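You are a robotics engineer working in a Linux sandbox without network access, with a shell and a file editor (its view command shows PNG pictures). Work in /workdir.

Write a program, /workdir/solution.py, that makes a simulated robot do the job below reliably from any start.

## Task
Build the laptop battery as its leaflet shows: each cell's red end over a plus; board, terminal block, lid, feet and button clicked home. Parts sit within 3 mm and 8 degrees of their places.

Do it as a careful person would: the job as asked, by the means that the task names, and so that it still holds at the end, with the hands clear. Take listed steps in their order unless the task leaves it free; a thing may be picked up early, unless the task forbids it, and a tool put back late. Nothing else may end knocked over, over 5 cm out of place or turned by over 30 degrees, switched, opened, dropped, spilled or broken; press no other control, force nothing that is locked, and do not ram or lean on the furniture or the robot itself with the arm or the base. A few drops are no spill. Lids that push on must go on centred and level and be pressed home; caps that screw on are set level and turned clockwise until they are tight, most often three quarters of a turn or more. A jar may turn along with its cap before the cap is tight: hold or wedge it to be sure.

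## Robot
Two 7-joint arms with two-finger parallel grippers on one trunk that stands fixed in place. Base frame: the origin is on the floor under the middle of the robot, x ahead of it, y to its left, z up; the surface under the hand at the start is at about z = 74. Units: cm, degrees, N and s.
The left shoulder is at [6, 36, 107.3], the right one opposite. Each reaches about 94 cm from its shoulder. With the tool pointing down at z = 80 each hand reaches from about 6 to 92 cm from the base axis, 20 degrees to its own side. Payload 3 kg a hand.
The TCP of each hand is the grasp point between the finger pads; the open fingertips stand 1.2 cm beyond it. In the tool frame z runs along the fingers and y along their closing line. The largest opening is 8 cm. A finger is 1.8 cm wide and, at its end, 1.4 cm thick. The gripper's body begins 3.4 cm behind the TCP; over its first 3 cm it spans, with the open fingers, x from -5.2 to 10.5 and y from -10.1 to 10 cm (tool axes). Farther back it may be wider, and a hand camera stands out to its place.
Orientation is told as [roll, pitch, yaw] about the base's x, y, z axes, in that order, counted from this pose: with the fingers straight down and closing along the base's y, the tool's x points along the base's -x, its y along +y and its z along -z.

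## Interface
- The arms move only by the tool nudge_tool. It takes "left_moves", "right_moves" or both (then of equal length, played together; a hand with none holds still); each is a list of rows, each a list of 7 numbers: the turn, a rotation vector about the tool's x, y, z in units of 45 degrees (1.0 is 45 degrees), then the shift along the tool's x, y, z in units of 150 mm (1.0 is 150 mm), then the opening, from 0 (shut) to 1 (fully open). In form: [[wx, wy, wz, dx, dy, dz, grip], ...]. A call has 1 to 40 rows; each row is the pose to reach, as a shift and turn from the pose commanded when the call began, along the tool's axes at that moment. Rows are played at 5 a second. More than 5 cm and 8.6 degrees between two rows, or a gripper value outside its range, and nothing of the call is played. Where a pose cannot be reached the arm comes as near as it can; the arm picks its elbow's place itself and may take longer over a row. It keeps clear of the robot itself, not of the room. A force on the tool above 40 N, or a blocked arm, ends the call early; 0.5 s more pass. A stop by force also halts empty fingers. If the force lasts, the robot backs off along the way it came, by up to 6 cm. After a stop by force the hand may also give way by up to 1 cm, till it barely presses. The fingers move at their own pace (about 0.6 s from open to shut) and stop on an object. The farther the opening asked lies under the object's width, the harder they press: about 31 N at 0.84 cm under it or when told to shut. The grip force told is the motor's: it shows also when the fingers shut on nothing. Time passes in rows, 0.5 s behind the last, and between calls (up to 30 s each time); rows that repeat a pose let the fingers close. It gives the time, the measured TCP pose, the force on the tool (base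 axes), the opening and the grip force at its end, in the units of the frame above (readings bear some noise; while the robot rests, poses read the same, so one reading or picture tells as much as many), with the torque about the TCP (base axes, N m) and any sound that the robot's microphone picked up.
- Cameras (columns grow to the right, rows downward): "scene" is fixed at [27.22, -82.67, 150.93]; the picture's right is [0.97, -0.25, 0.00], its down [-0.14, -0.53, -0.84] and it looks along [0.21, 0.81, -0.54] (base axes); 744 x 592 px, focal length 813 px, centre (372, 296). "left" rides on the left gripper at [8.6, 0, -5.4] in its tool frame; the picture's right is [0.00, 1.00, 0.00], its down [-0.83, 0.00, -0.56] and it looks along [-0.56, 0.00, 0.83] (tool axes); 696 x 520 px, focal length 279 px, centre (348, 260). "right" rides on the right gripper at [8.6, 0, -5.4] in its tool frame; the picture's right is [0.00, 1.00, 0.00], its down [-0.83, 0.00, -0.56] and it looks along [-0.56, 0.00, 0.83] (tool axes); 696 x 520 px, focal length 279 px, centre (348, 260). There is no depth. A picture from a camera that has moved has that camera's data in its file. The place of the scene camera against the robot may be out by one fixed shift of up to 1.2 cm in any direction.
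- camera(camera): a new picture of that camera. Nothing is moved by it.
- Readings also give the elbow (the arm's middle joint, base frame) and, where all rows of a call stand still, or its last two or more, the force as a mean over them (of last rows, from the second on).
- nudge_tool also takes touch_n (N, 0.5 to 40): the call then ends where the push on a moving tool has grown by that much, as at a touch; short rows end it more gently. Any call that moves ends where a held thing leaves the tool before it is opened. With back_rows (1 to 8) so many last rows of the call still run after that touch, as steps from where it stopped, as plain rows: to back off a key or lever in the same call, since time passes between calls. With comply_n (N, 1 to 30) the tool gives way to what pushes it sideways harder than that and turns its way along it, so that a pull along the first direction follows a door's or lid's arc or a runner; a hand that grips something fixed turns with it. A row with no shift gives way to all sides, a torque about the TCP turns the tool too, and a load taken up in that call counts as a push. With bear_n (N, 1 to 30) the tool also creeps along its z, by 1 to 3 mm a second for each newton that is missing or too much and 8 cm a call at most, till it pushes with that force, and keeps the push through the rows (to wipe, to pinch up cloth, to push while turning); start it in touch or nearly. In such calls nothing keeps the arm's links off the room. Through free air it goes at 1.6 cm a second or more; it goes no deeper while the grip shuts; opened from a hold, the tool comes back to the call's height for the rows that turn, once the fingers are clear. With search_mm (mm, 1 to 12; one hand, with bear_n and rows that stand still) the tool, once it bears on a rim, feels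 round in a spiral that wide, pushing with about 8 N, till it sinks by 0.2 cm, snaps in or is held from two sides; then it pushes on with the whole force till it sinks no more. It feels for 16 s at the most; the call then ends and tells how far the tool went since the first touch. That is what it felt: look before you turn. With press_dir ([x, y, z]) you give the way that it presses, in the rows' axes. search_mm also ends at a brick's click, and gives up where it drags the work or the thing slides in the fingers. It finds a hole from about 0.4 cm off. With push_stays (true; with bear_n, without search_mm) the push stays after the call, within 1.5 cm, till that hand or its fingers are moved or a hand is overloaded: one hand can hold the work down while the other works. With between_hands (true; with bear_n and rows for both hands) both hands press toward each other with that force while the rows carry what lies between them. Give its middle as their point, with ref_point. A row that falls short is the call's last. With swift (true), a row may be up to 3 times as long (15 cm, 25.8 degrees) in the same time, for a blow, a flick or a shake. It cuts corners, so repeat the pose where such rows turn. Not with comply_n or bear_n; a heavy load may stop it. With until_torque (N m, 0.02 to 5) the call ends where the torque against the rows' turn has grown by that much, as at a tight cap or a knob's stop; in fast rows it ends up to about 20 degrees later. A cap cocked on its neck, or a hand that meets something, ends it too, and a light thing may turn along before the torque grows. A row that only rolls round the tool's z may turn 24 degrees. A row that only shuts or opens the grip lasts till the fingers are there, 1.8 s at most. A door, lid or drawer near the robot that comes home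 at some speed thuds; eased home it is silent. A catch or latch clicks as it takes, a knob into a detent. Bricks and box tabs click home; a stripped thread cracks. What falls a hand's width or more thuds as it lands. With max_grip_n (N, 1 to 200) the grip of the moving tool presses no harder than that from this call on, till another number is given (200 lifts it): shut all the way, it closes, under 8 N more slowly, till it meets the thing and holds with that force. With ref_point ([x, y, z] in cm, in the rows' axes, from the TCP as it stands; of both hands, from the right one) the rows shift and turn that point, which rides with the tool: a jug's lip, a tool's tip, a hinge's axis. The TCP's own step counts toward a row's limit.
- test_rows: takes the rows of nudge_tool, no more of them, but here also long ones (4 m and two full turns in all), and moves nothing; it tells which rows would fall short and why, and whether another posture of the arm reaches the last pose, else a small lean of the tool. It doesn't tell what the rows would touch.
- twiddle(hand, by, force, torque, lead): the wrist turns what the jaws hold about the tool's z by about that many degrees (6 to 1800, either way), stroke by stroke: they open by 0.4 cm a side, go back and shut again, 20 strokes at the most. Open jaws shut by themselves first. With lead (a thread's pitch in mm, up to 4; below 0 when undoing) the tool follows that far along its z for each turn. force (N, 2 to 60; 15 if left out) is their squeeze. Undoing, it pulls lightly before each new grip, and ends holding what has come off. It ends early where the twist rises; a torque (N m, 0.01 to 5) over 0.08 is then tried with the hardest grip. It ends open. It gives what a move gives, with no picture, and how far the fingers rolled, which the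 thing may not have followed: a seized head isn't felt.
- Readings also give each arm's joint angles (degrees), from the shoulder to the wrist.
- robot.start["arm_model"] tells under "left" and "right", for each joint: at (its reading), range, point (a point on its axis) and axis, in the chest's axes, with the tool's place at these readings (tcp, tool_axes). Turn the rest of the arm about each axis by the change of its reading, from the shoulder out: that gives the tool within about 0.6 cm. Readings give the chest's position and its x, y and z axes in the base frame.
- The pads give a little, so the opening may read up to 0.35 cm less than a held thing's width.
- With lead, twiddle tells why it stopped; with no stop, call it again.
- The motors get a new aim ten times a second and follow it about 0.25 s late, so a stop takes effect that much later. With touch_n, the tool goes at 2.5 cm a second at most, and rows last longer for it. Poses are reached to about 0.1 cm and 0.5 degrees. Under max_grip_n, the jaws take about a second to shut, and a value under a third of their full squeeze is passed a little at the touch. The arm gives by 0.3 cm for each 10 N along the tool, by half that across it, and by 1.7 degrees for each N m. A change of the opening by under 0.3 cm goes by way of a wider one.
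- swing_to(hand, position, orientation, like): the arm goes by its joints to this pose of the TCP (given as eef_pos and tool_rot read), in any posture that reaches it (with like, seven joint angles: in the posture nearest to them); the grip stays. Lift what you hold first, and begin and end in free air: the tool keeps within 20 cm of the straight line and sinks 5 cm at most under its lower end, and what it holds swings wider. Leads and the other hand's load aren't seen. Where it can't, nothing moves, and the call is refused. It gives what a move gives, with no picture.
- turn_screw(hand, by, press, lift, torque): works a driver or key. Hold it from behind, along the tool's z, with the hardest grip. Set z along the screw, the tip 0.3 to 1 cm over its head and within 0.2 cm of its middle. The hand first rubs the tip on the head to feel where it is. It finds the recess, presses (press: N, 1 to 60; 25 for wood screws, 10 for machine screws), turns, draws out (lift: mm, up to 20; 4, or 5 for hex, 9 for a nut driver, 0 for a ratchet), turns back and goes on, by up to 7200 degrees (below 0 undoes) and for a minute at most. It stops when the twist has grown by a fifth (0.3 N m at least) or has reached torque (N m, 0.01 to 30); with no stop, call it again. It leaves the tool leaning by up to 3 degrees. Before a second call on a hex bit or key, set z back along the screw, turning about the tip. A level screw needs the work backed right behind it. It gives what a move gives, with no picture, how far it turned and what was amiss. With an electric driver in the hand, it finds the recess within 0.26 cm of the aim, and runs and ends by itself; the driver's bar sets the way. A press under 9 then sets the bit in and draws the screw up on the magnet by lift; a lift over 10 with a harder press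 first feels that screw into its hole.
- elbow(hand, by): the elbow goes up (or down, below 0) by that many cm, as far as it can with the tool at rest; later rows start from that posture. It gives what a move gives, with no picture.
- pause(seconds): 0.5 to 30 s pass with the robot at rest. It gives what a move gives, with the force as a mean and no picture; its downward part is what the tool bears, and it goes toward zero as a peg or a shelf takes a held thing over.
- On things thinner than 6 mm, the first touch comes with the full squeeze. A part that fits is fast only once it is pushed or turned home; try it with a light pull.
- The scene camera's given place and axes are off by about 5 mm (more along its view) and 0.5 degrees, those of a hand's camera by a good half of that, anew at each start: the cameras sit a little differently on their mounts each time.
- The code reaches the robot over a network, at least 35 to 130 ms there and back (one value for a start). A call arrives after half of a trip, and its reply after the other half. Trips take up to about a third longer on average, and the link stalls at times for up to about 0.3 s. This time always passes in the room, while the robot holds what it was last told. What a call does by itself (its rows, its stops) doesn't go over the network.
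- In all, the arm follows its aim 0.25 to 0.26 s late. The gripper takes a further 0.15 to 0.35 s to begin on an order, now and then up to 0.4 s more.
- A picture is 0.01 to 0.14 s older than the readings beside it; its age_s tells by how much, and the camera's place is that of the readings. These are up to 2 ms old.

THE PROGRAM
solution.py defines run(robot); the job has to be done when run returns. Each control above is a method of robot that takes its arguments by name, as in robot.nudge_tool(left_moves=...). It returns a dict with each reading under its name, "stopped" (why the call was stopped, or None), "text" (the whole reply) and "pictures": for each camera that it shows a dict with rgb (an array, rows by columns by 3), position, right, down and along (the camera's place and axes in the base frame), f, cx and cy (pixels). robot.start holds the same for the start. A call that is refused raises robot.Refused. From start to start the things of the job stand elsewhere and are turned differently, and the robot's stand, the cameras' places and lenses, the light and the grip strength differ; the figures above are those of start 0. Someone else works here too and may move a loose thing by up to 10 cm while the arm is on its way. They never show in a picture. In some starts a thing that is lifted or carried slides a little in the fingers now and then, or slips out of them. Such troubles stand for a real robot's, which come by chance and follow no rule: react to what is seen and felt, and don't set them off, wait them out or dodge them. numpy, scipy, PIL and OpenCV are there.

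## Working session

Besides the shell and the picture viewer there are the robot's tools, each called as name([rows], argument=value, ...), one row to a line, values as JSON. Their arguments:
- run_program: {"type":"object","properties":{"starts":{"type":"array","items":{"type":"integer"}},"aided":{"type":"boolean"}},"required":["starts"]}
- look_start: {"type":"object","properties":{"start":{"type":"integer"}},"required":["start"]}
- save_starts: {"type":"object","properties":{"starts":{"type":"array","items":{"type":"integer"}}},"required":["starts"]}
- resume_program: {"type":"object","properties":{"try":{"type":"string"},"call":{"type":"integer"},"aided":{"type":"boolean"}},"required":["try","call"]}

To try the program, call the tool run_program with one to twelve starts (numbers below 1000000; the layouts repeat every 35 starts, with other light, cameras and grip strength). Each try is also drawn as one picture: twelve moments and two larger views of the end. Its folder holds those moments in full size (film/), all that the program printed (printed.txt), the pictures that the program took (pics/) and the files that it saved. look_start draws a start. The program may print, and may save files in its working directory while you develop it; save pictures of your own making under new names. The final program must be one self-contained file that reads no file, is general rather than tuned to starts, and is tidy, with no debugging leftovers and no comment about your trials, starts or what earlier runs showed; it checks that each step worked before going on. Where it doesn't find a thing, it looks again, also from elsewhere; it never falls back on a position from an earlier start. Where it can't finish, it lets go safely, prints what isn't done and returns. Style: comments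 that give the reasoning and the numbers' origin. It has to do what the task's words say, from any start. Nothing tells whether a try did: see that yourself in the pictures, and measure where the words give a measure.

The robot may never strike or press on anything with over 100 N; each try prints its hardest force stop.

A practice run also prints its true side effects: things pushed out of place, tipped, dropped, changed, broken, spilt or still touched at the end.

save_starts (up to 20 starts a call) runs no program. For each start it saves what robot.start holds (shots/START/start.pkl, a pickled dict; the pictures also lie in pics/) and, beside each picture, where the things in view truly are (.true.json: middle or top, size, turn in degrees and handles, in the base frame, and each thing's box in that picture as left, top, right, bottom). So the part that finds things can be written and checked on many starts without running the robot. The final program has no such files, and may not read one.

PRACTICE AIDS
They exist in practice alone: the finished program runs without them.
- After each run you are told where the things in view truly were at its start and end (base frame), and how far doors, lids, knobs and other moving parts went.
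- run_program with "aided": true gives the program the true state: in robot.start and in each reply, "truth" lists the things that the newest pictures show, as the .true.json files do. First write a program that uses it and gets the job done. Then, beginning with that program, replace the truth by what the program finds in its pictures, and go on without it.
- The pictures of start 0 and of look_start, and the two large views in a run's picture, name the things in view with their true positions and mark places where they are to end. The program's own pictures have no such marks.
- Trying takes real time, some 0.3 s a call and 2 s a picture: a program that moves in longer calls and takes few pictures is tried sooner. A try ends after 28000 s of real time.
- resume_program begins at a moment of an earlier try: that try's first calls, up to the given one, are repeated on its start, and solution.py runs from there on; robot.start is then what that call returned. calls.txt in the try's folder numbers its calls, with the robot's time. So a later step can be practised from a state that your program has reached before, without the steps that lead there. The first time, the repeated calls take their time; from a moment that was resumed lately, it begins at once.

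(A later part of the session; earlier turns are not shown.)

```bash
cd /workdir && cat dev/src/80_planner.py
```

```text
# ---------------------------------------------------------------------------
# Planning grips, ways and viewpoints
# ---------------------------------------------------------------------------

HEADROOM = 1.1         # things are carried low, so that one that slips out does not fall far
PITCHES = (0, 7, -7, 13, -13, 19, -19, 25, -25, -31, 33, 42, 51)  # beyond these the hand meets the table
SHARES = (0, 0.13, -0.13, 0.25, -0.25, 0.36, -0.36, 0.45, -0.45)  # of a thing's length, off its middle
GAPES = ((1.4, 0.0), (0.8, 0.4), (0.4, 1.5))  # opening beyond the thing's width, and its cost
ELBOW_ROOM = 13.8      # the elbow stands out 12.6 from its middle, whose place is foreseen within 0.7
SWIVELS = (-20, -45, -65, -80, 0, 25)
INLAND = 17.0          # this far from the table's near edge, the stand lies between a cell and the edge
# Whether to stay low, the room to keep, and the length of a row. At speed the arm cuts corners.
CARRYING = ((True, 1.8, 1.4), (True, 0.3, 1.4), (False, 0.3, 1.4))
EMPTY_HANDED = ((False, 1.8, 4.0), (False, 0.3, 1.5))
# Stops of a detour: share of the way to the table's middle, share of the lean kept, and rise.
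LOW_DETOURS = ((), [(0.3, 1, 0)], [(0.6, 1, 0)], [(1, 1, 0)], [(1, 0, 0)], [(0.3, 1, 0), (1, 0, 0)])
HIGH_DETOURS = ((), [(0.3, 1, 0)], [(0, 1, 6)], [(0.6, 0.5, 0)], [(1, 0, 0)],
                [(0.3, 1, 0), (1, 0, 0)], [(0, 1, 9), (1, 0, 0)])


@dataclass(eq=False)
class Grip:
    tool: np.ndarray       # the tool's pose in the part's frame
    closing: tuple = None  # the part's direction that ends up along the closing line, if it is pinched
    middle: tuple = None   # a point of the part that ends up midway between the pads
    width: float = 0.0
    opening: float = 0.0
    spare: float = 0.0     # by how much it may be shallower
    cost: float = 0.0
    exact: bool = False    # whether it is good enough to build the part in

    def pinched(self, pose):
        """The part's pose in the tool's frame once the jaws have centred it and turned it into line."""
        in_line = turn(*swing(pose[:3, :3] @ self.closing, (0, 1, 0))) @ pose
        return shift(y=-carry(in_line, self.middle)[1]) @ in_line

    @cached_property
    def holding(self):
        """The tool's pose in the part's frame after that."""
        return inv(self.pinched(inv(self.tool)))


@dataclass
class Plan:
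    part: Part
    grip: Grip
    cost: float
    goal: np.ndarray       # the part's pose when it is let go
    seat: Seat = None      # without one, it is only set down to be gripped anew


@dataclass
class Route:
    joints: np.ndarray     # the posture to start in
    way: list              # the poses to pass
    step: float            # the length of a row


def lowest(solids):
    return min(middle[2, 3] - abs(middle[2, :3]) @ half for middle, half in solids)


def load_of(tool, held):
    return [(tool @ held.pose, held.kind.half)] if held else []


def underside(tool, load):
    return lowest([*finger_boxes(tool, FULL_OPENING), *body_boxes(tool), *load])


def uprightness(kind, pose):
    return max((pose @ twin)[2, 2] for twin in kind.twins)


@cache
def biting(pitch, depth):
    """The tool whose pads reach this deep below the origin, with the part below it centred there."""
    pads = carry(tool_pose((0, 0, 0), 0, pitch), PAD)
    rise = -pads[:, 2].min() - depth
    return tool_pose((-pads[pads[:, 2] + rise < 0, 0].mean(), 0, rise), 0, pitch)


def pinches(kind, posture):
    """Ways to pinch, from above, a thing of this kind that rests in this posture."""
    disc = kind.axis is not None and abs(posture[2, kind.axis]) > 0.5
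    upright = uprightness(kind, posture) > 0.5
    for yaw in range(0, 360, 15 if disc else 90):
        frame = turn(z=yaw)
        length, width, height = (2 * kind.extent(posture, axis) for axis in frame[:3, :3].T)
        closing = np.argmax(abs(frame[:3, 1] @ posture[:3, :3]))
        if width > FULL_OPENING - 1:
            continue
        proper = closing in kind.pinch and upright
        # Pads that end above the middle of a round thing would squeeze it out.
        least = height / 2 + 0.15 if kind.axis not in (None, closing) and not disc else min(0.28, height / 2)
        shares = (0,) if disc or closing == kind.axis else SHARES
        # Closing fingers turn a slim thing into line, so they need not start in line with it.
        skews = (0, 12, -12, 25, -25, 38, -38) if length > 1.9 * width < 4 else (0,)
        skews = (0, 7, -7, 13, -13, 19, -19) if closing == kind.axis else skews
        rolls = (0, 15, -15) if kind is CELL and proper else (0,)
        for pitch, share, skew, roll in itertools.product(PITCHES, shares, skews, rolls):
            depth = min(kind.bite + 0.005 * abs(pitch) + (0 if proper else 0.2), height - 0.04)
            depth = max(depth, min(least, height - 0.04))
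            tool = (frame @ turn(x=roll) @ shift(share * length, 0, height / 2) @ turn(z=skew)
                    @ biting(pitch, round(depth, 2)))
            cost = (abs(pitch) / 12 + 6 * abs(share) + abs(skew) * (1 + abs(share)) / 6 + abs(roll) / 10
                    + (kind.pinch.index(closing) if proper and not disc else 0))
            exact = (proper and not skew and not roll and abs(pitch) <= 25
                     and abs(share) <= (0.25 if length > 4 else 0))
            # A fallen board cannot be stood up on the table, so it goes straight to its slot.
            exact |= kind is BOARD and not upright and closing in kind.pinch
            angle = np.radians(abs(skew))
            opening = (width + 2 * FINGER_HALF * np.sin(angle)) / np.cos(angle)
            across = (inv(posture) @ frame @ turn(x=roll))[:3, 1]
            yield Grip(inv(posture) @ tool, across, (0, 0, 0), width, opening, max(depth - least, 0), cost, exact)


def socket_grips():
    """Near the leaflet the wide hand has no room across the lid, but it can hold the button's socket."""
    for yaw in (90, -90):
        tool = tool_pose(np.add(SOCKET_AT, (TIP - 0.05) * UP), yaw)  # the fingertips rest on the lid
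        yield Grip(tool, tool[:3, 1], SOCKET_AT, SOCKET_LENGTH, SOCKET_LENGTH, 0.0, 5.0, True)


@cache
def grip_table(kind, face):
    grips = [*pinches(kind, inv(QUARTER_TURNS[face])), *(socket_grips() if kind is LID else ())]
    return sorted(grips, key=lambda grip: grip.cost)


@cache
def rightings(kind, face):
    """Grips that stand the thing more upright, with the postures in which it is let go and settles."""
    posture, found = inv(QUARTER_TURNS[face]), []
    for grip, side in itertools.product(grip_table(kind, face), (-1, 1)):
        settled = posture @ turn(*grip.closing * side * 90)
        if uprightness(kind, settled) < uprightness(kind, posture) + 0.5:
            continue
        # Over the table the hand can barely tip by 90 degrees. The thing falls the rest of the way,
        # safely so from a quarter of the lean at which it would topple back.
        lack = np.degrees(np.arctan2(kind.extent(posture), kind.extent(settled))) / 4
        for angle in (90, 90 - lack):
            held = posture @ turn(*grip.closing * side * angle)
            tool = shift(z=kind.extent(held)) @ held @ grip.holding
            if lowest(body_boxes(tool)) > 0.11 and lowest(finger_boxes(tool, grip.width)) > 0.03:
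                found.append((grip, held, settled))
                break
    return found


def needs_righting(part):
    return uprightness(part.kind, levelled(part.pose)) < 0.5 and part.kind is not BOARD


class Planner:
    def __init__(self, arm, bench):
        self.arm, self.bench = arm, bench
        self.shunned = []          # poses of the tool that have led to trouble
        # A place from where any turn of the hand is free: before the tray, at an easy reach.
        self.hub = carry(bench.frame, (0, -6, 17))
        outward = (self.hub - arm.shoulder) * [1, 1, 0]
        self.hub += unit(outward) * (np.clip(norm(outward), 46, 60) - norm(outward))

    def body(self, tool):
        return body_boxes(tool) + [self.arm.wrist_box(tool)]

    def airy(self, tool, opening, load=(), margin=0.3):
        """Whether the hand gets there and keeps off the wall and the leaflet."""
        solids = [*self.body(tool), *finger_boxes(tool, opening), *load]
        return self.arm.reaches(tool) and gaps(solids, self.bench.tall).min() > margin

    def body_fits(self, tool, opening, things):
        if any(norm(difference(tool, other) / (3, 3, 3, 12, 12, 12)) < 1 for other in self.shunned):
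            return False
        return self.airy(tool, opening) and gaps(self.body(tool), [self.bench.table, *things]).min() > 0.1

    def fingers_fit(self, tool, opening, things):
        fingers = finger_boxes(tool, opening)
        return (lowest(fingers) > self.bench.frame[2, 3] - 0.03
                and gaps(fingers + finger_boxes(tool, opening + 0.3), things).min() > 0.02)

    def hover(self, tool, load=(), extra=0.0):
        """The pose right above this one from which the hand and its load can travel."""
        return shift(z=max(0.0, self.bench.top() + HEADROOM + extra - underside(tool, load))) @ tool

    def effort(self, start, goal):
        """A small cost for turning the wrist, and more near its stops, where the elbow swings out."""
        turning = self.arm.coordinates(start)[6] - self.arm.coordinates(goal)[6]
        return abs(turning) / 360 + ramp(abs(self.arm.twist(goal)), 115, 150)

    def with_room(self, part, grip, things):
        """The grip as deep and as wide open as there is room for, or None."""
        # A part that is propped up a little can also be gripped as if it lay level.
        level = levelled(part.pose)
        for frame in (part.pose, level)[:1 + (3 < norm(difference(level, part.pose)[3:]) < 25)]:
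            tool = frame @ grip.tool
            if not (self.body_fits(tool, grip.opening + 0.4, [part.solid, *things])
                    and self.airy(shift(z=4) @ tool, grip.opening)):
                continue
            for lift, (extra, cost) in itertools.product(np.linspace(0, grip.spare, 2 + int(grip.spare / 0.2)), GAPES):
                lifted, opening = shift(z=lift) @ tool, min(grip.opening + extra, FULL_OPENING)
                if self.fingers_fit(lifted, opening, things + self.bench.tall):
                    return replace(grip, tool=inv(part.pose) @ lifted, opening=opening,
                                   cost=grip.cost + cost + 8 * lift)
        return None

    def drop_at(self, seat, tool):
        """How far above its seat the part stays when the fingers come down on the rim."""
        rim = {TRAY: TRAY_RIM, LID: LID_TOP}[seat.host] - (1.0 if seat.kind is LID else 0.0)
        tips = lowest(finger_boxes(tool, 2 * seat.kind.extent(self.bench.seat_pose(seat), tool[:3, 1])))
        return max(0.0, self.bench.hosts[seat.host][2, 3] + rim + 0.06 - tips)

    def seat_fits(self, seat, tool, width, things):
        """Whether the hand, holding the part like this, gets it far enough into its seat."""
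        drop = self.drop_at(seat, tool)
        tool = shift(z=drop) @ tool
        neighbours = [other.solid for other in self.bench.built.values() if other.kind is not LID]
        return (drop < seat.fall and self.body_fits(tool, width + 0.5, things)
                and gaps(finger_boxes(tool, width), [self.bench.table, *neighbours]).min() > -0.15)

    def to_seat(self, part, seat, things):
        """The best plan that takes the part straight to its seat, or None."""
        best = None
        goals = [self.bench.seat_pose(seat) @ twin for twin in part.kind.twins]
        for grip in grip_table(part.kind, face_up(part.pose)):
            if best and grip.cost >= best.cost:
                break
            from_above = [goal for goal in goals if grip.exact and (goal @ grip.tool)[2, 2] < -0.7]
            grip = from_above and self.with_room(part, grip, things)
            for goal in from_above if grip else ():
                start, tool = part.pose @ grip.tool, goal @ grip.tool
                cost = grip.cost + self.effort(self.arm.aim, start) + self.effort(start, tool)
                if not (best and cost >= best.cost) and self.seat_fits(seat, tool, grip.width, things):
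                    best = Plan(part, grip, cost, goal, seat)
        return best

    def free_spots(self, part, things):
        """Places on the bare table, roomy and in easy reach, the best first."""
        bench = self.bench
        spots = plane_grid(bench.frame, (bench.left + 20, bench.right), (bench.near + 7, 20), 1.5).reshape(-1, 3)
        room = gaps([(shift(*spot + 0.3 * UP), np.zeros(3)) for spot in spots],
                    [bench.under_leaflet, *things]).min(1) - min(max(part.kind.half), 3.5)
        reach = norm((spots - self.arm.shoulder)[:, :2], axis=1)
        worth = np.minimum(room, 4) - norm(spots - part.place, axis=1) / 30 - ramp(abs(reach - 54), 12, 26) * 4
        worth += np.minimum(bench.from_edge(spots), INLAND) / 4
        chosen = []
        for index in np.argsort(-worth):
            if room[index] > 0 and len(chosen) < 10 and all(norm(spots[index] - spot) > 4 for spot in chosen):
                chosen.append(spots[index])
        return chosen

    def rest_fits(self, part, tool, width, things):
        """Whether the hand can let the part go here."""
        return (gaps([part.solid], things).min() > 0.5 and self.body_fits(tool, width + 1, things)
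                and self.fingers_fit(tool, width + 0.4, things))

    def promising(self, part, seat, things):
        """Whether the job can go on once the part rests like this."""
        if part.kind is not seat.kind:
            return True
        if needs_righting(part):
            return any(self.with_room(part, grip, things) for grip, *_ in rightings(part.kind, face_up(part.pose)))
        return self.to_seat(part, seat, things) is not None

    def to_table(self, part, seat, things):
        """A plan that sets the part down where it can be gripped better, more upright if need be."""
        kind, face = part.kind, face_up(part.pose)
        posture, spots, hopeless = inv(QUARTER_TURNS[face]), self.free_spots(part, things), set()
        yaws = yaw_of(part.pose @ inv(posture)) + np.array(sorted(range(-150, 181, 30), key=abs))
        as_it_lies = [(grip, posture, posture) for grip in grip_table(kind, face)]
        for ways in (rightings(kind, face) if needs_righting(part) else [], as_it_lies):
            ways = ((self.with_room(part, grip, things), postures) for grip, *postures in ways)
            for grip, postures in itertools.islice((way for way in ways if way[0]), 8):
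                options = [[shift(*spot + kind.extent(posture) * UP) @ turn(z=yaw) @ posture for posture in postures]
                           for spot, yaw in itertools.product(spots, yaws)]
                for goal, settled in sorted(options, key=lambda option: self.arm.strained(option[0] @ grip.holding)):
                    if (settled.tobytes() not in hopeless
                            and self.rest_fits(Part(kind, goal), goal @ grip.holding, grip.width, things)):
                        if self.promising(Part(kind, settled), seat, things):
                            return Plan(part, grip, grip.cost, goal)
                        hopeless.add(settled.tobytes())
        return None

    def drawn_out(self, part, _seat, things):
        """A plan that draws the part over the table, under the shut fingertips, to where it can be gripped."""
        kind, face = part.kind, face_up(part.pose)
        if kind.axis is not None and abs(part.pose[2, kind.axis]) < 0.7:
            return None  # it would roll away
        top = shift(*part.place + kind.extent(levelled(part.pose)) * UP)
        tools = [top @ turn(z=yaw) @ biting(pitch, 0.01)
                 for pitch in (0, 25, -25, 42) for yaw in sorted(range(-180, 180, 30), key=abs)]
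        for distance, yaw in itertools.product((6, 10, 3, 14, 1.5), range(0, 360, 15)):
            way = [shift(*carry(turn(z=yaw), (along, 0, 0))) for along in np.linspace(0, distance, 8)]
            moved = Part(kind, way[-1] @ part.pose)
            room = gaps([(step @ part.pose, kind.half) for step in way], things + self.bench.tall).min(1)
            if (room.min() < min(room[0], 0) - 0.15 or not self.bench.on_table(corners(moved.solid)).all()
                    or not any(self.with_room(moved, grip, things) for grip in grip_table(kind, face)[:200])):
                continue
            for tool in tools:
                if all(self.body_fits(step @ tool, 0, things) and self.fingers_fit(shift(z=0.1) @ step @ tool, 0, things)
                       for step in (shift(z=4), *way)):
                    return Plan(part, Grip(inv(part.pose) @ tool), distance, moved.pose)
        return None

    def ways(self, start, goal, held):
        """(poses to pass, step) for ways on which the hand and its load are free, the safest first.

        A part is carried slowly, and if it can be, low and far from the table's near edge:
        a cell that slips out can roll for 20 cm and more.
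        """
        def detour(tool, low, share, lean, rise):
            c = self.arm.coordinates(tool)
            along, _, height = carry(inv(bench.frame), c[:3])
            middle = carry(bench.frame, (np.clip(along, -12, 12), -4, height)) if low else self.hub
            tool = tool_at(np.r_[c[:3] + share * (middle - c[:3]) + rise * UP, lean * c[3:6], c[6]])
            return self.hover(tool, load_of(tool, held))

        def inland(tool):
            return bench.from_edge(place_of(tool)) > min(INLAND, *(
                bench.from_edge(place_of(end)) + norm(place_of(tool - end)) / 2 - 1 for end in ends))

        def passable(tool, margin):
            # The ends may be tight, so the margin grows with the distance from them.
            away = min(norm(difference(end, tool) * [1, 1, 1, 0.1, 0.1, 0.1]) for end in ends)
            load = load_of(tool, held)
            return away < 0.5 or (self.airy(tool, self.arm.opening, load, margin * min(away / 10, 1))
                                  and underside(tool, load) > top + HEADROOM / 3)

        bench, top, ends = self.bench, self.bench.top(), (start, goal)
        for low, margin, step in CARRYING if held else EMPTY_HANDED:
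            detours = LOW_DETOURS if low else HIGH_DETOURS
            for out, back in sorted(itertools.product(range(len(detours)), repeat=2), key=sum):
                way = [start, *(detour(start, low, *stop) for stop in detours[out]),
                       *(detour(goal, low, *stop) for stop in detours[back][::-1]), goal]
                if all((not low or inland(tool)) and passable(tool, margin) for tool in self.arm.path(way)):
                    yield way, step

    def followable(self, joints, way):
        """Whether the arm follows this way with its joints in range and its links off the wall."""
        def room(joints):
            _, hinges, _ = self.arm.chain(joints)
            elbow, wrist = carry(inv(self.bench.frame), hinges[3:5])[:, 0] - self.bench.left
            low, high = self.arm.ranges.T
            # Past a swivel of 100 degrees the shoulder is about to flip over.
            angle = min(*(joints - low), *(high - joints), 100 - abs(joints[2]))
            return min(elbow - ELBOW_ROOM, wrist - 7.5, (angle - 4) / 20)

        least = min(room(joints) - 0.3, 0.0)
        for tool in self.arm.path(way):
            joints = self.arm.towards(joints, tool)
            if room(joints) < least:
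                return False
        return True

    def route(self, start, postures, goal, landing, held):
        """A route, from one of these postures, to a goal from which the hand can go on to land."""
        for way, step in itertools.islice(self.ways(start, goal, held), 6):
            for joints in postures:
                if self.followable(joints, [*way, landing]):
                    return Route(joints, way[1:], step)
        return None

    def viewpoints(self, place, offset, yaws):
        """Free poses from which the camera sees this place, as nearly from this offset as can be."""
        inward = unit((self.hub - place - offset) * [1, 1, 0])
        for aside, yaw, pitch in itertools.product(range(0, 30, 3), yaws, (12, 0, 25)):
            tool = tool_pose((0, 0, 0), yaw, pitch)
            tool = shift(*place + offset + aside * inward - carry(tool, CAMERA_AT)) @ tool
            ahead = carry(inv(tool), place) - CAMERA_AT
            in_view = -0.05 < -ahead[0] / ahead[2] < 1.0 and abs(ahead[1]) < 0.8 * ahead[2]
            if in_view and self.airy(tool, FULL_OPENING, margin=2.0):
                yield tool
```

```bash
cd /workdir && cat dev/src/85_hand.py dev/src/70_bench.py; cat mk; wc -l dev/harness.py
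```

```text
# ---------------------------------------------------------------------------
# Looking around
# ---------------------------------------------------------------------------

# Where the idle right hand waits, and where the left one looks for the tray from: the first
# view covers the table before the left shoulder, the others what lies around that.
RIGHT_HAND_REST = ((42, -40, 108), (18, -70, 108))
FIRST_LOOKS = ((55, 22, 100), (66, 24, 104), (48, 34, 102), (52, 4, 104), (66, 4, 106))
# Camera along and above the tray, yaw and pitch: turning and tipping the hand separates
# the camera's mounting error from the tray's place.
CALIBRATION_VIEWS = ((-8, 15, -85, 0), (-3, 17, -85, 24), (0, 16, 0, 0), (3, 17, 75, 24), (8, 15, 75, 0))
SEARCH_ORDER = (LID, CELL, BLOCK, BUTTON, BOARD, FOOT, PLATE)  # the plainest to see first


class Scout:
    """Moves the left hand through free air and keeps the picture of the bench up to date."""

    def __init__(self, robot):
        self.robot = robot
        self.arm = Arm(robot, "left")
        self.camera = Camera(inv(self.arm.pose) @ camera_pose(robot.start["pictures"]["left"]))
        self.bench = self.planner = None
        self.held = None           # the part in the hand, with its pose in the tool's frame

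    def look(self):
        picture = self.robot.camera(camera="left")["pictures"]["left"]
        return View(picture, self.arm.pose, self.arm.width, self.camera)

    def go(self, goal, step=4.0, rest=0):
        stopped = self.arm.move(goal, step, rest)
        if stopped or norm(difference(goal, self.arm.pose)[:3]) > 1.5:
            raise Setback(f"the hand did not arrive ({stopped or 'out of reach'})")

    def rise(self, extra=0.0):
        """Straight up to the travelling height. After a push, the first move can fall short of it."""
        hover = self.planner.hover(self.arm.aim, load_of(self.arm.aim, self.held), extra)
        for _ in range(3):
            if self.arm.pose[2, 3] > hover[2, 3] - 0.3:
                return
            stopped = self.arm.move(hover, step=1.3, rest=1)
            if stopped:
                raise Setback(f"the hand did not rise ({stopped})")

    def follow(self, goal, landing):
        """Go there from the arm's present posture; return whether there was a way."""
        route = self.planner.route(self.arm.aim, [self.arm.joints], goal, landing, self.held)
        for tool in route.way if route else ():
            self.go(tool, route.step, rest=2 if tool is goal else 0)
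        return route is not None

    def travel(self, goal, landing=None):
        """Go there around the wall and the leaflet; return whether there was a way.

        Where the elbow would swing into the wall, the arm first changes its posture at the hub.
        """
        arm, landing = self.arm, goal if landing is None else landing
        self.rise()
        if self.follow(goal, landing):
            return True
        now, then = (arm.coordinates(tool)[6] for tool in (arm.aim, goal))
        for yaw in (now, (now + then) / 2):
            hub = tool_pose(self.planner.hub, yaw)
            postures = [arm.posture(hub, swivel) for swivel in SWIVELS]
            onward = self.planner.route(hub, postures, goal, landing, self.held)
            for _ in range(4 if onward and self.follow(hub, hub) else 0):
                arm.take_posture(onward.joints)
                if self.follow(goal, landing):
                    return True
        return False

    def look_from(self, eye, yaw, pitch):
        tool = tool_pose((0, 0, 0), yaw, pitch)
        self.go(shift(*eye - carry(tool, CAMERA_AT)) @ tool, rest=2)
        return self.look()

    def look_at(self, place, offset, yaws=None):
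        self.arm.opening = FULL_OPENING
        now = self.arm.coordinates(self.arm.aim)[6]
        yaws = yaws or [now + change for change in (0, 30, -30, 60, -60, 90, -90, 135, -135, 180)]
        for tool in itertools.islice(self.planner.viewpoints(place, offset, yaws), 12):
            if self.travel(tool):
                break
        return self.look()

    def views_around(self, place, height, spread, sides):
        return [self.look_at(place, carry(turn(z=yaw), (spread, 0, height))) for yaw in sides]

    def find_tray(self):
        for position in FIRST_LOOKS:
            self.go(tool_pose(position, 0, 10), rest=2)
            views = [self.look()]
            tray = spot_tray(views[0])
            if tray is None:
                continue
            try:
                views += [self.look_from(carry(tray, (x, 0, z)), yaw_of(tray) + 90 + yaw, pitch)
                          for x, z, yaw, pitch in CALIBRATION_VIEWS]
                return calibrate(views[1:], tray), views
            except Setback as trouble:
                print(f"Looking for the tray again: {trouble}.")
        raise Setback("the tray was not found")

    def explore(self):
        """Find the tray, then from above it the room around, and only then look for the parts."""
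        idle = Arm(self.robot, "right")
        for position in RIGHT_HAND_REST:
            idle.move(tool_pose(position))
        tray, views = self.find_tray()
        self.camera.table_tone = table_tone(views, tray)
        for height in (29, 33, 24):
            views += [self.look_from(carry(tray, (x, y, height)), yaw_of(tray) + 90 + yaw, pitch)
                      for x, y, yaw, pitch in ((-12, 0, 75, 0), (4, -15, 0, 18))]
            try:
                self.bench = Bench(views, tray)
                break
            except Setback as trouble:
                print(f"Looking at the room again: {trouble}.")
        else:
            raise Setback("the room around the tray could not be made out")
        self.planner = Planner(self.arm, self.bench)
        sweep = self.bench.sweep(views + self.survey())
        self.bench.find_fixtures(sweep)
        self.take_stock(sweep, fallen=False)

    def survey(self, height=24):
        """Views of the whole table, close enough together to see each part from nearly above."""
        bench, views = self.bench, []
        rows = (bench.near + 5, -4, 12)
        for column, x in enumerate(np.linspace(bench.right - 6, bench.left + 14, 4)):
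            for y in rows[::-1] if column % 2 else rows:
                views.append(self.look_at(carry(bench.frame, (x, y, 0)), height * UP, [yaw_of(bench.frame) + 90]))
        return views

    def examine(self, part):
        """Look at a part from close by on its four sides, and enter it in the stock if it is there."""
        height = 16 + max(part.kind.half) / 2
        sides = yaw_of(part.pose @ QUARTER_TURNS[face_up(part.pose)]) + np.arange(0, 360, 90)
        seen = self.bench.closer(part, self.views_around(part.place, height, 8, sides))
        dbg('EXAMINED', part.kind.name, part.place, part.score, *((seen.place, seen.pose[:3, 2], seen.score) if seen else ()))
        if seen:
            self.bench.loose.append(seen)

    def take_stock(self, sweep, fallen):
        bench = self.bench
        for kind in filter(bench.missing, SEARCH_ORDER):
            for part in bench.suspects(kind, sweep, fallen):
                if not (bench.missing(kind) and bench.has_room(part)):
                    continue
                if fallen or part.score < SURE:
                    self.examine(part)
                else:
                    bench.loose.append(part)

    def sweeps(self, near):
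        """Ever more thorough looks: around this place, then over the whole table from two heights."""
        if near is not None:
            spot = np.append(near[:2], self.bench.frame[2, 3])
            yield self.bench.sweep(self.views_around(spot, 21, 6, (0, 120, 240)), spot, 15)
        for height in (24, 19):
            yield self.bench.sweep(self.survey(height))

    def search(self, near=None):
        """Look until every part is accounted for, in whatever posture it has come to rest."""
        for sweep in self.sweeps(near):
            self.bench.forget_moved(sweep.views)
            self.take_stock(sweep, fallen=True)
            if not any(map(self.bench.missing, SEARCH_ORDER)):
                return


# ---------------------------------------------------------------------------
# The bench: what stands where
# ---------------------------------------------------------------------------

SURE = 0.42            # true things score this and more, look-alikes less
LIKELY = 0.3           # enough for a thing seen just where it is expected
SUSPECT = 0.2          # enough to go and look from close by
CLUTTER = 0.23         # where there are many edges, as in the tray, look-alikes score this much more


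def first_line(places, strength, start):
    """Middle of the first long straight line beyond start, counted from the jig outward."""
    beyond = (places / start > 1) & (strength > 0.25)
    if not beyond.any():
        raise Setback("an edge of the table is not in view")
    close = beyond & (abs(places) < abs(places[beyond]).min() + 2.5)
    return np.average(places[close], weights=strength[close])


def table_edges(chart):
    """The table's left (at the wall), right and near edge; the jig is screwed on square to them."""
    across = np.percentile(chart.grain[abs(chart.ys) < 20, :, 0], 30, axis=0)
    along = np.percentile(-chart.grain[:, abs(chart.xs) < 24, 0], 30, axis=1)
    # The kit's own long edges all lie nearer to the jig than these starts.
    return (first_line(chart.xs, across, -33), first_line(chart.xs, across, 22),
            first_line(chart.ys, along, -18))


def find_leaflet(chart, frame, views):
    """The leaflet, by its foot line: white behind it, and table before it and beside its ends."""
    whiteness = blur(np.clip(chart.tones[..., 2], 0, 0.08), 1.5)
    inside = np.c_[np.linspace(-1, 1, 15) * (LEAFLET.half[0] - 1), np.full(15, 0.7)]
    outside = np.r_[inside[1:-1] * [1, -1], inside[[0, -1]] * [1.1, 1]]
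    feet = plane_grid(inv(chart.origin) @ frame, (-25, 25), (8, 30), 0.4)[..., :2].reshape(-1, 1, 2)

    def contrast(yaw):
        white, table = (sample(whiteness, (feet + points @ turn(z=yaw)[:2, :2].T) / chart.pitch)
                        for points in (inside, outside))
        return (white - table).mean(1)

    yaw = max(range(-25, 26), key=lambda yaw: contrast(yaw).max())
    foot = chart.origin @ shift(*feet[contrast(yaw).argmax(), 0], 0.5) @ turn(z=yaw)
    guess = foot @ LEAFLET.postures[0] @ shift(y=LEAFLET.half[1])
    leaflet = fit(LEAFLET, guess, views, lying_slack(LEAFLET, guess, 0.6, 0.1, 0.7, 1.0))
    if leaflet.support < SURE:
        raise Setback("the leaflet is not in view")
    return leaflet


def within(places, solids, margin=0.0):
    """Which places lie, seen from above, inside one of these level boxes."""
    inside = np.zeros(len(places), bool)
    for middle, half in solids:
        level = np.c_[places[:, :2], np.full(len(places), middle[2, 3])]
        inside |= (abs(carry(inv(middle), level)) < half + margin).all(1)
    return inside


class Bench:
    def __init__(self, views, tray):
        self.frame = tray
        self.hosts = {TRAY: tray}  # the tray has some play in its jig; the lid joins it later
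        chart = Chart(views, tray, (-55, 45), (-35, 34), 0.25)
        self.left, self.right, self.near = table_edges(chart)
        leaflet = find_leaflet(chart, tray, views).pose
        x, y, z = LEAFLET.half
        foot = shift(*carry(leaflet, (0, -y, 0))) @ turn(z=yaw_of(leaflet))
        self.under_leaflet = box(foot, (-x, x), (0, 30), (-1, 1))
        self.tall = [box(tray, (self.left - 20, self.left), (-90, 90), (-50, 120)),
                     box(leaflet, (-x, x), (-y, y), (-12, z))]
        self.table = box(tray, (self.left, 90), (self.near, 90), (-4, 0))
        self.jig = box(tray, (-15.6, 15.6), (-4.6, 4.6), (0, 0.8))
        self.shell = [box(tray, x, y, (0, top)) for x, y, top in TRAY_BUILD]
        # Another kit lies on the next table; a cell can roll onto the low rims of its first things.
        self.next_rims = box(tray, (self.right + 7, self.right + 12), (self.near, 32), (0, 0.45))
        next_kit = box(tray, (self.right + 12, 90), (self.near, 90), (0, 2))
        self.fixtures = [self.jig, self.next_rims, next_kit, *self.shell]
        self.trivets = []          # low things that parts may stand on
        self.slots = []            # poses in which the stand holds a board
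        self.slot_walls = []
        self.loose, self.built = [], {}
        self.covered = False       # whether the lid may hide what is in the tray

    def seat_pose(self, seat):
        return self.hosts[seat.host] @ shift(*seat.place)

    def empty_seats(self, kind):
        return [seat for seat in SEATS if seat.kind is kind and seat.host in self.hosts and seat not in self.built]

    def uncovered(self, seat):
        return not self.covered or LID in (seat.host, seat.kind)

    def seat_under(self, part):
        """(seat, the part's pose in it) if the part already stands in an empty seat of its own."""
        for seat, twin in itertools.product(self.empty_seats(part.kind), part.kind.twins):
            pose = self.seat_pose(seat) @ twin
            miss = difference(pose, part.pose)
            askew = norm(miss[3:])
            if part.kind.axis is not None:
                askew = angle_between(pose[:3, part.kind.axis], part.pose[:3, part.kind.axis])
            if norm(miss[:2]) < 0.3 and abs(miss[2]) < seat.entry and askew < 10:
                return seat, pose
        return None

    def things(self, but=()):
        """Boxes of all that stands on the table."""
        parts = [*self.loose, *self.built.values()]
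        return self.fixtures + self.slot_walls + [part.solid for part in parts if part not in but]

    def top(self):
        """The height of the tallest of them."""
        return max(middle[2, 3] + abs(middle[2, :3]) @ half for middle, half in self.things())

    def has_room(self, part, others=()):
        """Whether a part can be there at all: the jig's orange corners look much like the button."""
        taken = [other.solid for other in (*self.loose, *self.built.values(), *others)]
        return bool(self.seat_under(part)) or gaps([part.kernel], [self.table, *self.fixtures, *taken]).min() > -0.05

    def screens(self, but=None):
        """What can hide a part in the tray or in the stand; the tray's depths are too dark to count."""
        depths = box(self.frame, (-13.6, 13.6), (-2.9, 2.9), (0, 1.45))
        return [depths, *self.shell, *self.slot_walls,
                *((part.pose, 0.9 * part.kind.half) for part in self.built.values() if part is not but)]

    def sweep(self, views, around=None, radius=0.0):
        x, y = (self.left, self.right + 15), (self.near - 1, 32)
        if around is not None:
            u, v, _ = carry(inv(self.frame), around)
            x, y = (u - radius, u + radius), (v - radius, v + radius)
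        return Sweep(views, self.frame, x, y)

    def from_edge(self, places):
        return carry(inv(self.frame), places)[..., 1] - self.near

    def on_jig(self, part):
        return within(part.place[None], [self.jig])[0]

    def in_clutter(self, part):
        return within(part.place[None], [self.jig, self.next_rims])[0]

    def credit(self, part):
        return part.score - CLUTTER * self.in_clutter(part)

    def on_table(self, places):
        u, v, _ = carry(inv(self.frame), places).T
        return ((self.left + 0.7 < u) & (u < self.right + 7) & (v > self.near)
                & ~within(places, [self.under_leaflet, self.jig]))

    def find_fixtures(self, sweep):
        """The cell rest with its pegs, and the stand with its five slots."""
        for kind, top in ((REST, 0.65), (STAND, 0.5)):
            found = [fit(kind, guess, nearest_views(sweep.views, place_of(guess)),
                         lying_slack(kind, guess, 0.3, 0, 0, 1))
                     for _, guess in sweep.guesses(kind, UPRIGHT, 0.0, self.on_table, 3)]
            best = max(found, key=lambda part: part.score, default=None)
            if best is None or best.score < LIKELY:
                continue
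            (x, y, z), base = kind.half, best.pose @ shift(z=-kind.half[2])
            self.trivets.append(box(base, (-x, x), (-y, y), (0, top)))
            if kind is STAND:
                middles = [base @ shift(along) for along in (-8, -4, 0, 4, 8)]
                self.slots = [middle @ shift(z=top + BOARD.half[2]) for middle in middles]
                self.slot_walls = [box(middle, (-0.5, 0.5), (-2.8, 2.8), (0, 1.2)) for middle in middles]
        self.fixtures += self.trivets

    def at_rest(self, kind, guess, views):
        """The part near this pose: level on the table, unless something props it up."""
        screens = self.screens()
        lean = 2.0 if kind is LID else 6.0
        level = levelled(guess)
        level[2, 3] = self.frame[2, 3] + kind.extent(level)
        flat = fit(kind, level, views, lying_slack(kind, level, 0.3, 0.02, 0.1, lean / 2), screens)
        room = gaps([flat.solid], self.things()).min()
        if room > 0.5:
            return flat
        propped = fit(kind, guess, views, lying_slack(kind, guess, 0.3, 0.3, lean, lean / 2), screens)
        return flat if room > -0.25 and flat.support > propped.support - 0.06 else propped

    def refit(self, kind, guess, views):
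        """The same, the right way round; a rough guess may mislead about that, so it is asked twice."""
        part = self.at_rest(kind, right_way_round(kind, guess, views, self.screens()), views)
        pose = right_way_round(kind, part.pose, views, self.screens())
        return part if np.allclose(pose, part.pose) else self.at_rest(kind, pose, views)

    def candidates(self, kind, sweep, count, fallen):
        """The best fit at each likely spot, the likeliest first; `fallen` also tries unusual rests."""
        floors = [(0.0, self.on_table), (0.5, lambda places: within(places, self.trivets, 2.0))]
        if fallen:
            floors += [(height, lambda places: within(places, [self.jig], 1.0))
                       for height in (0.8, 1.4, 2.0, 2.6, 3.2)]
            floors += [(0.3, lambda places: within(places, [self.next_rims], 1.0))]
        berths = [*(self.slots if kind is BOARD else ()), *map(self.seat_pose, self.empty_seats(kind) * fallen)]
        guesses = [(0.35, pose) for pose in berths if sweep.covers(place_of(pose))]
        if kind is LID and fallen:
            guesses += [(1.0, pose) for view in sweep.views for pose in lids_by_label(view)]
        for posture in kind.postures if fallen or kind is PLATE else kind.postures[:1]:
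            for floor, allowed in floors:
                guesses += sweep.guesses(kind, posture, floor, allowed, 4 + 3 * count)
        guesses = [pose for _, pose in sorted(guesses, key=lambda guess: -guess[0])]
        while guesses:
            spot = place_of(guesses[0])
            here = [norm((place_of(guess) - spot)[:2]) < 1.5 for guess in guesses]
            views = nearest_views(sweep.views, spot)
            if views:
                fits = [self.refit(kind, guess, views) for guess in itertools.compress(guesses, here)]
                yield max(fits, key=lambda part: part.score)
            guesses = [guess for guess, tried in zip(guesses, here) if not tried]

    def missing(self, kind):
        known = [*self.loose, *self.built.values()]
        return sum(seat.kind is kind for seat in SEATS) - sum(part.kind is kind for part in known)

    def suspects(self, kind, sweep, fallen):
        """Fits that may be the parts of this kind that are not accounted for, the best first."""
        count, sure, doubtful = self.missing(kind), [], []
        for part in itertools.islice(self.candidates(kind, sweep, count, fallen), 12 + 4 * count):
            if part.score > SUSPECT and self.has_room(part, sure):
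                (sure if part.score > SURE and not self.in_clutter(part) else doubtful).append(part)
            if len(sure) == count:
                break
        return sorted(sure + doubtful, key=self.credit, reverse=True)[:count + 3]

    def closer(self, part, views):
        """The part as close views show it; it may have toppled or lean, or the first fit may have erred."""
        def worth(one):
            return self.has_room(one) * (one.score + 0.04 * (one is same))

        kind = part.kind
        sweep = self.sweep(views, part.place, max(kind.half) + 2.5)
        same = self.refit(kind, part.pose, views)
        best = max([same, *itertools.islice(self.candidates(kind, sweep, 0, True), 3)], key=worth)
        if len(kind.postures) > 1:
            same, lengthwise = best, np.eye(3)[np.argmax(kind.size)]
            best = max([same, *(self.refit(kind, same.pose @ turn(*roll * lengthwise), views)
                                for roll in (-45, -22, 22, 45))], key=worth)
        if not self.has_room(best) or self.credit(best) < LIKELY - 0.1 * bool(self.seat_under(best)):
            return None
        if kind.marked_face:
            as_is, flipped = (mark_evidence(kind, best.pose @ flip, views, self.screens()) for flip in FLIPS)
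            best.pose = best.pose @ FLIPS[int(flipped > as_is + 0.1)]
        return best

    def still_there(self, part, views, lean=0.3, up=0.03):
        """The part as these views show it, or None if it is not where it was or not the same way round."""
        screens = self.screens(but=part)
        for aside in (0.15, 0.04):  # with more freedom, a fit can stray to a neighbour's edges
            seen = fit(part.kind, part.pose, views, lying_slack(part.kind, part.pose, aside, up, lean, 2.0), screens)
            same_way = np.allclose(right_way_round(part.kind, seen.pose, views, screens), seen.pose)
            dbg('THERE', part.kind.name, part in self.built.values(), len(views), lean, difference(part.pose, seen.pose), seen.support, seen.tint, same_way)
            if norm((seen.place - part.place)[:2]) < 0.3:
                return seen if same_way and seen.score > LIKELY else None
        return None

    def forget_moved(self, views):
        """Strike out the parts that these views ought to show and do not."""
        def gone(part):
            above = [view for view in nearest_views(views, part.place, 3)
                     if angle_between(view.eye - part.place, UP) < 35]
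            return bool(above) and self.still_there(part, above) is None

        self.loose = [part for part in self.loose if not gone(part)]
        self.built = {seat: part for seat, part in self.built.items() if not (self.uncovered(seat) and gone(part))}


#!/bin/sh
cd /workdir; cat dev/src/*.py $1 dev/harness.py > solution.py; python -m pyflakes solution.py 2>/dev/null; python -c "import ast;ast.parse(open('solution.py').read())"
55 dev/harness.py
```

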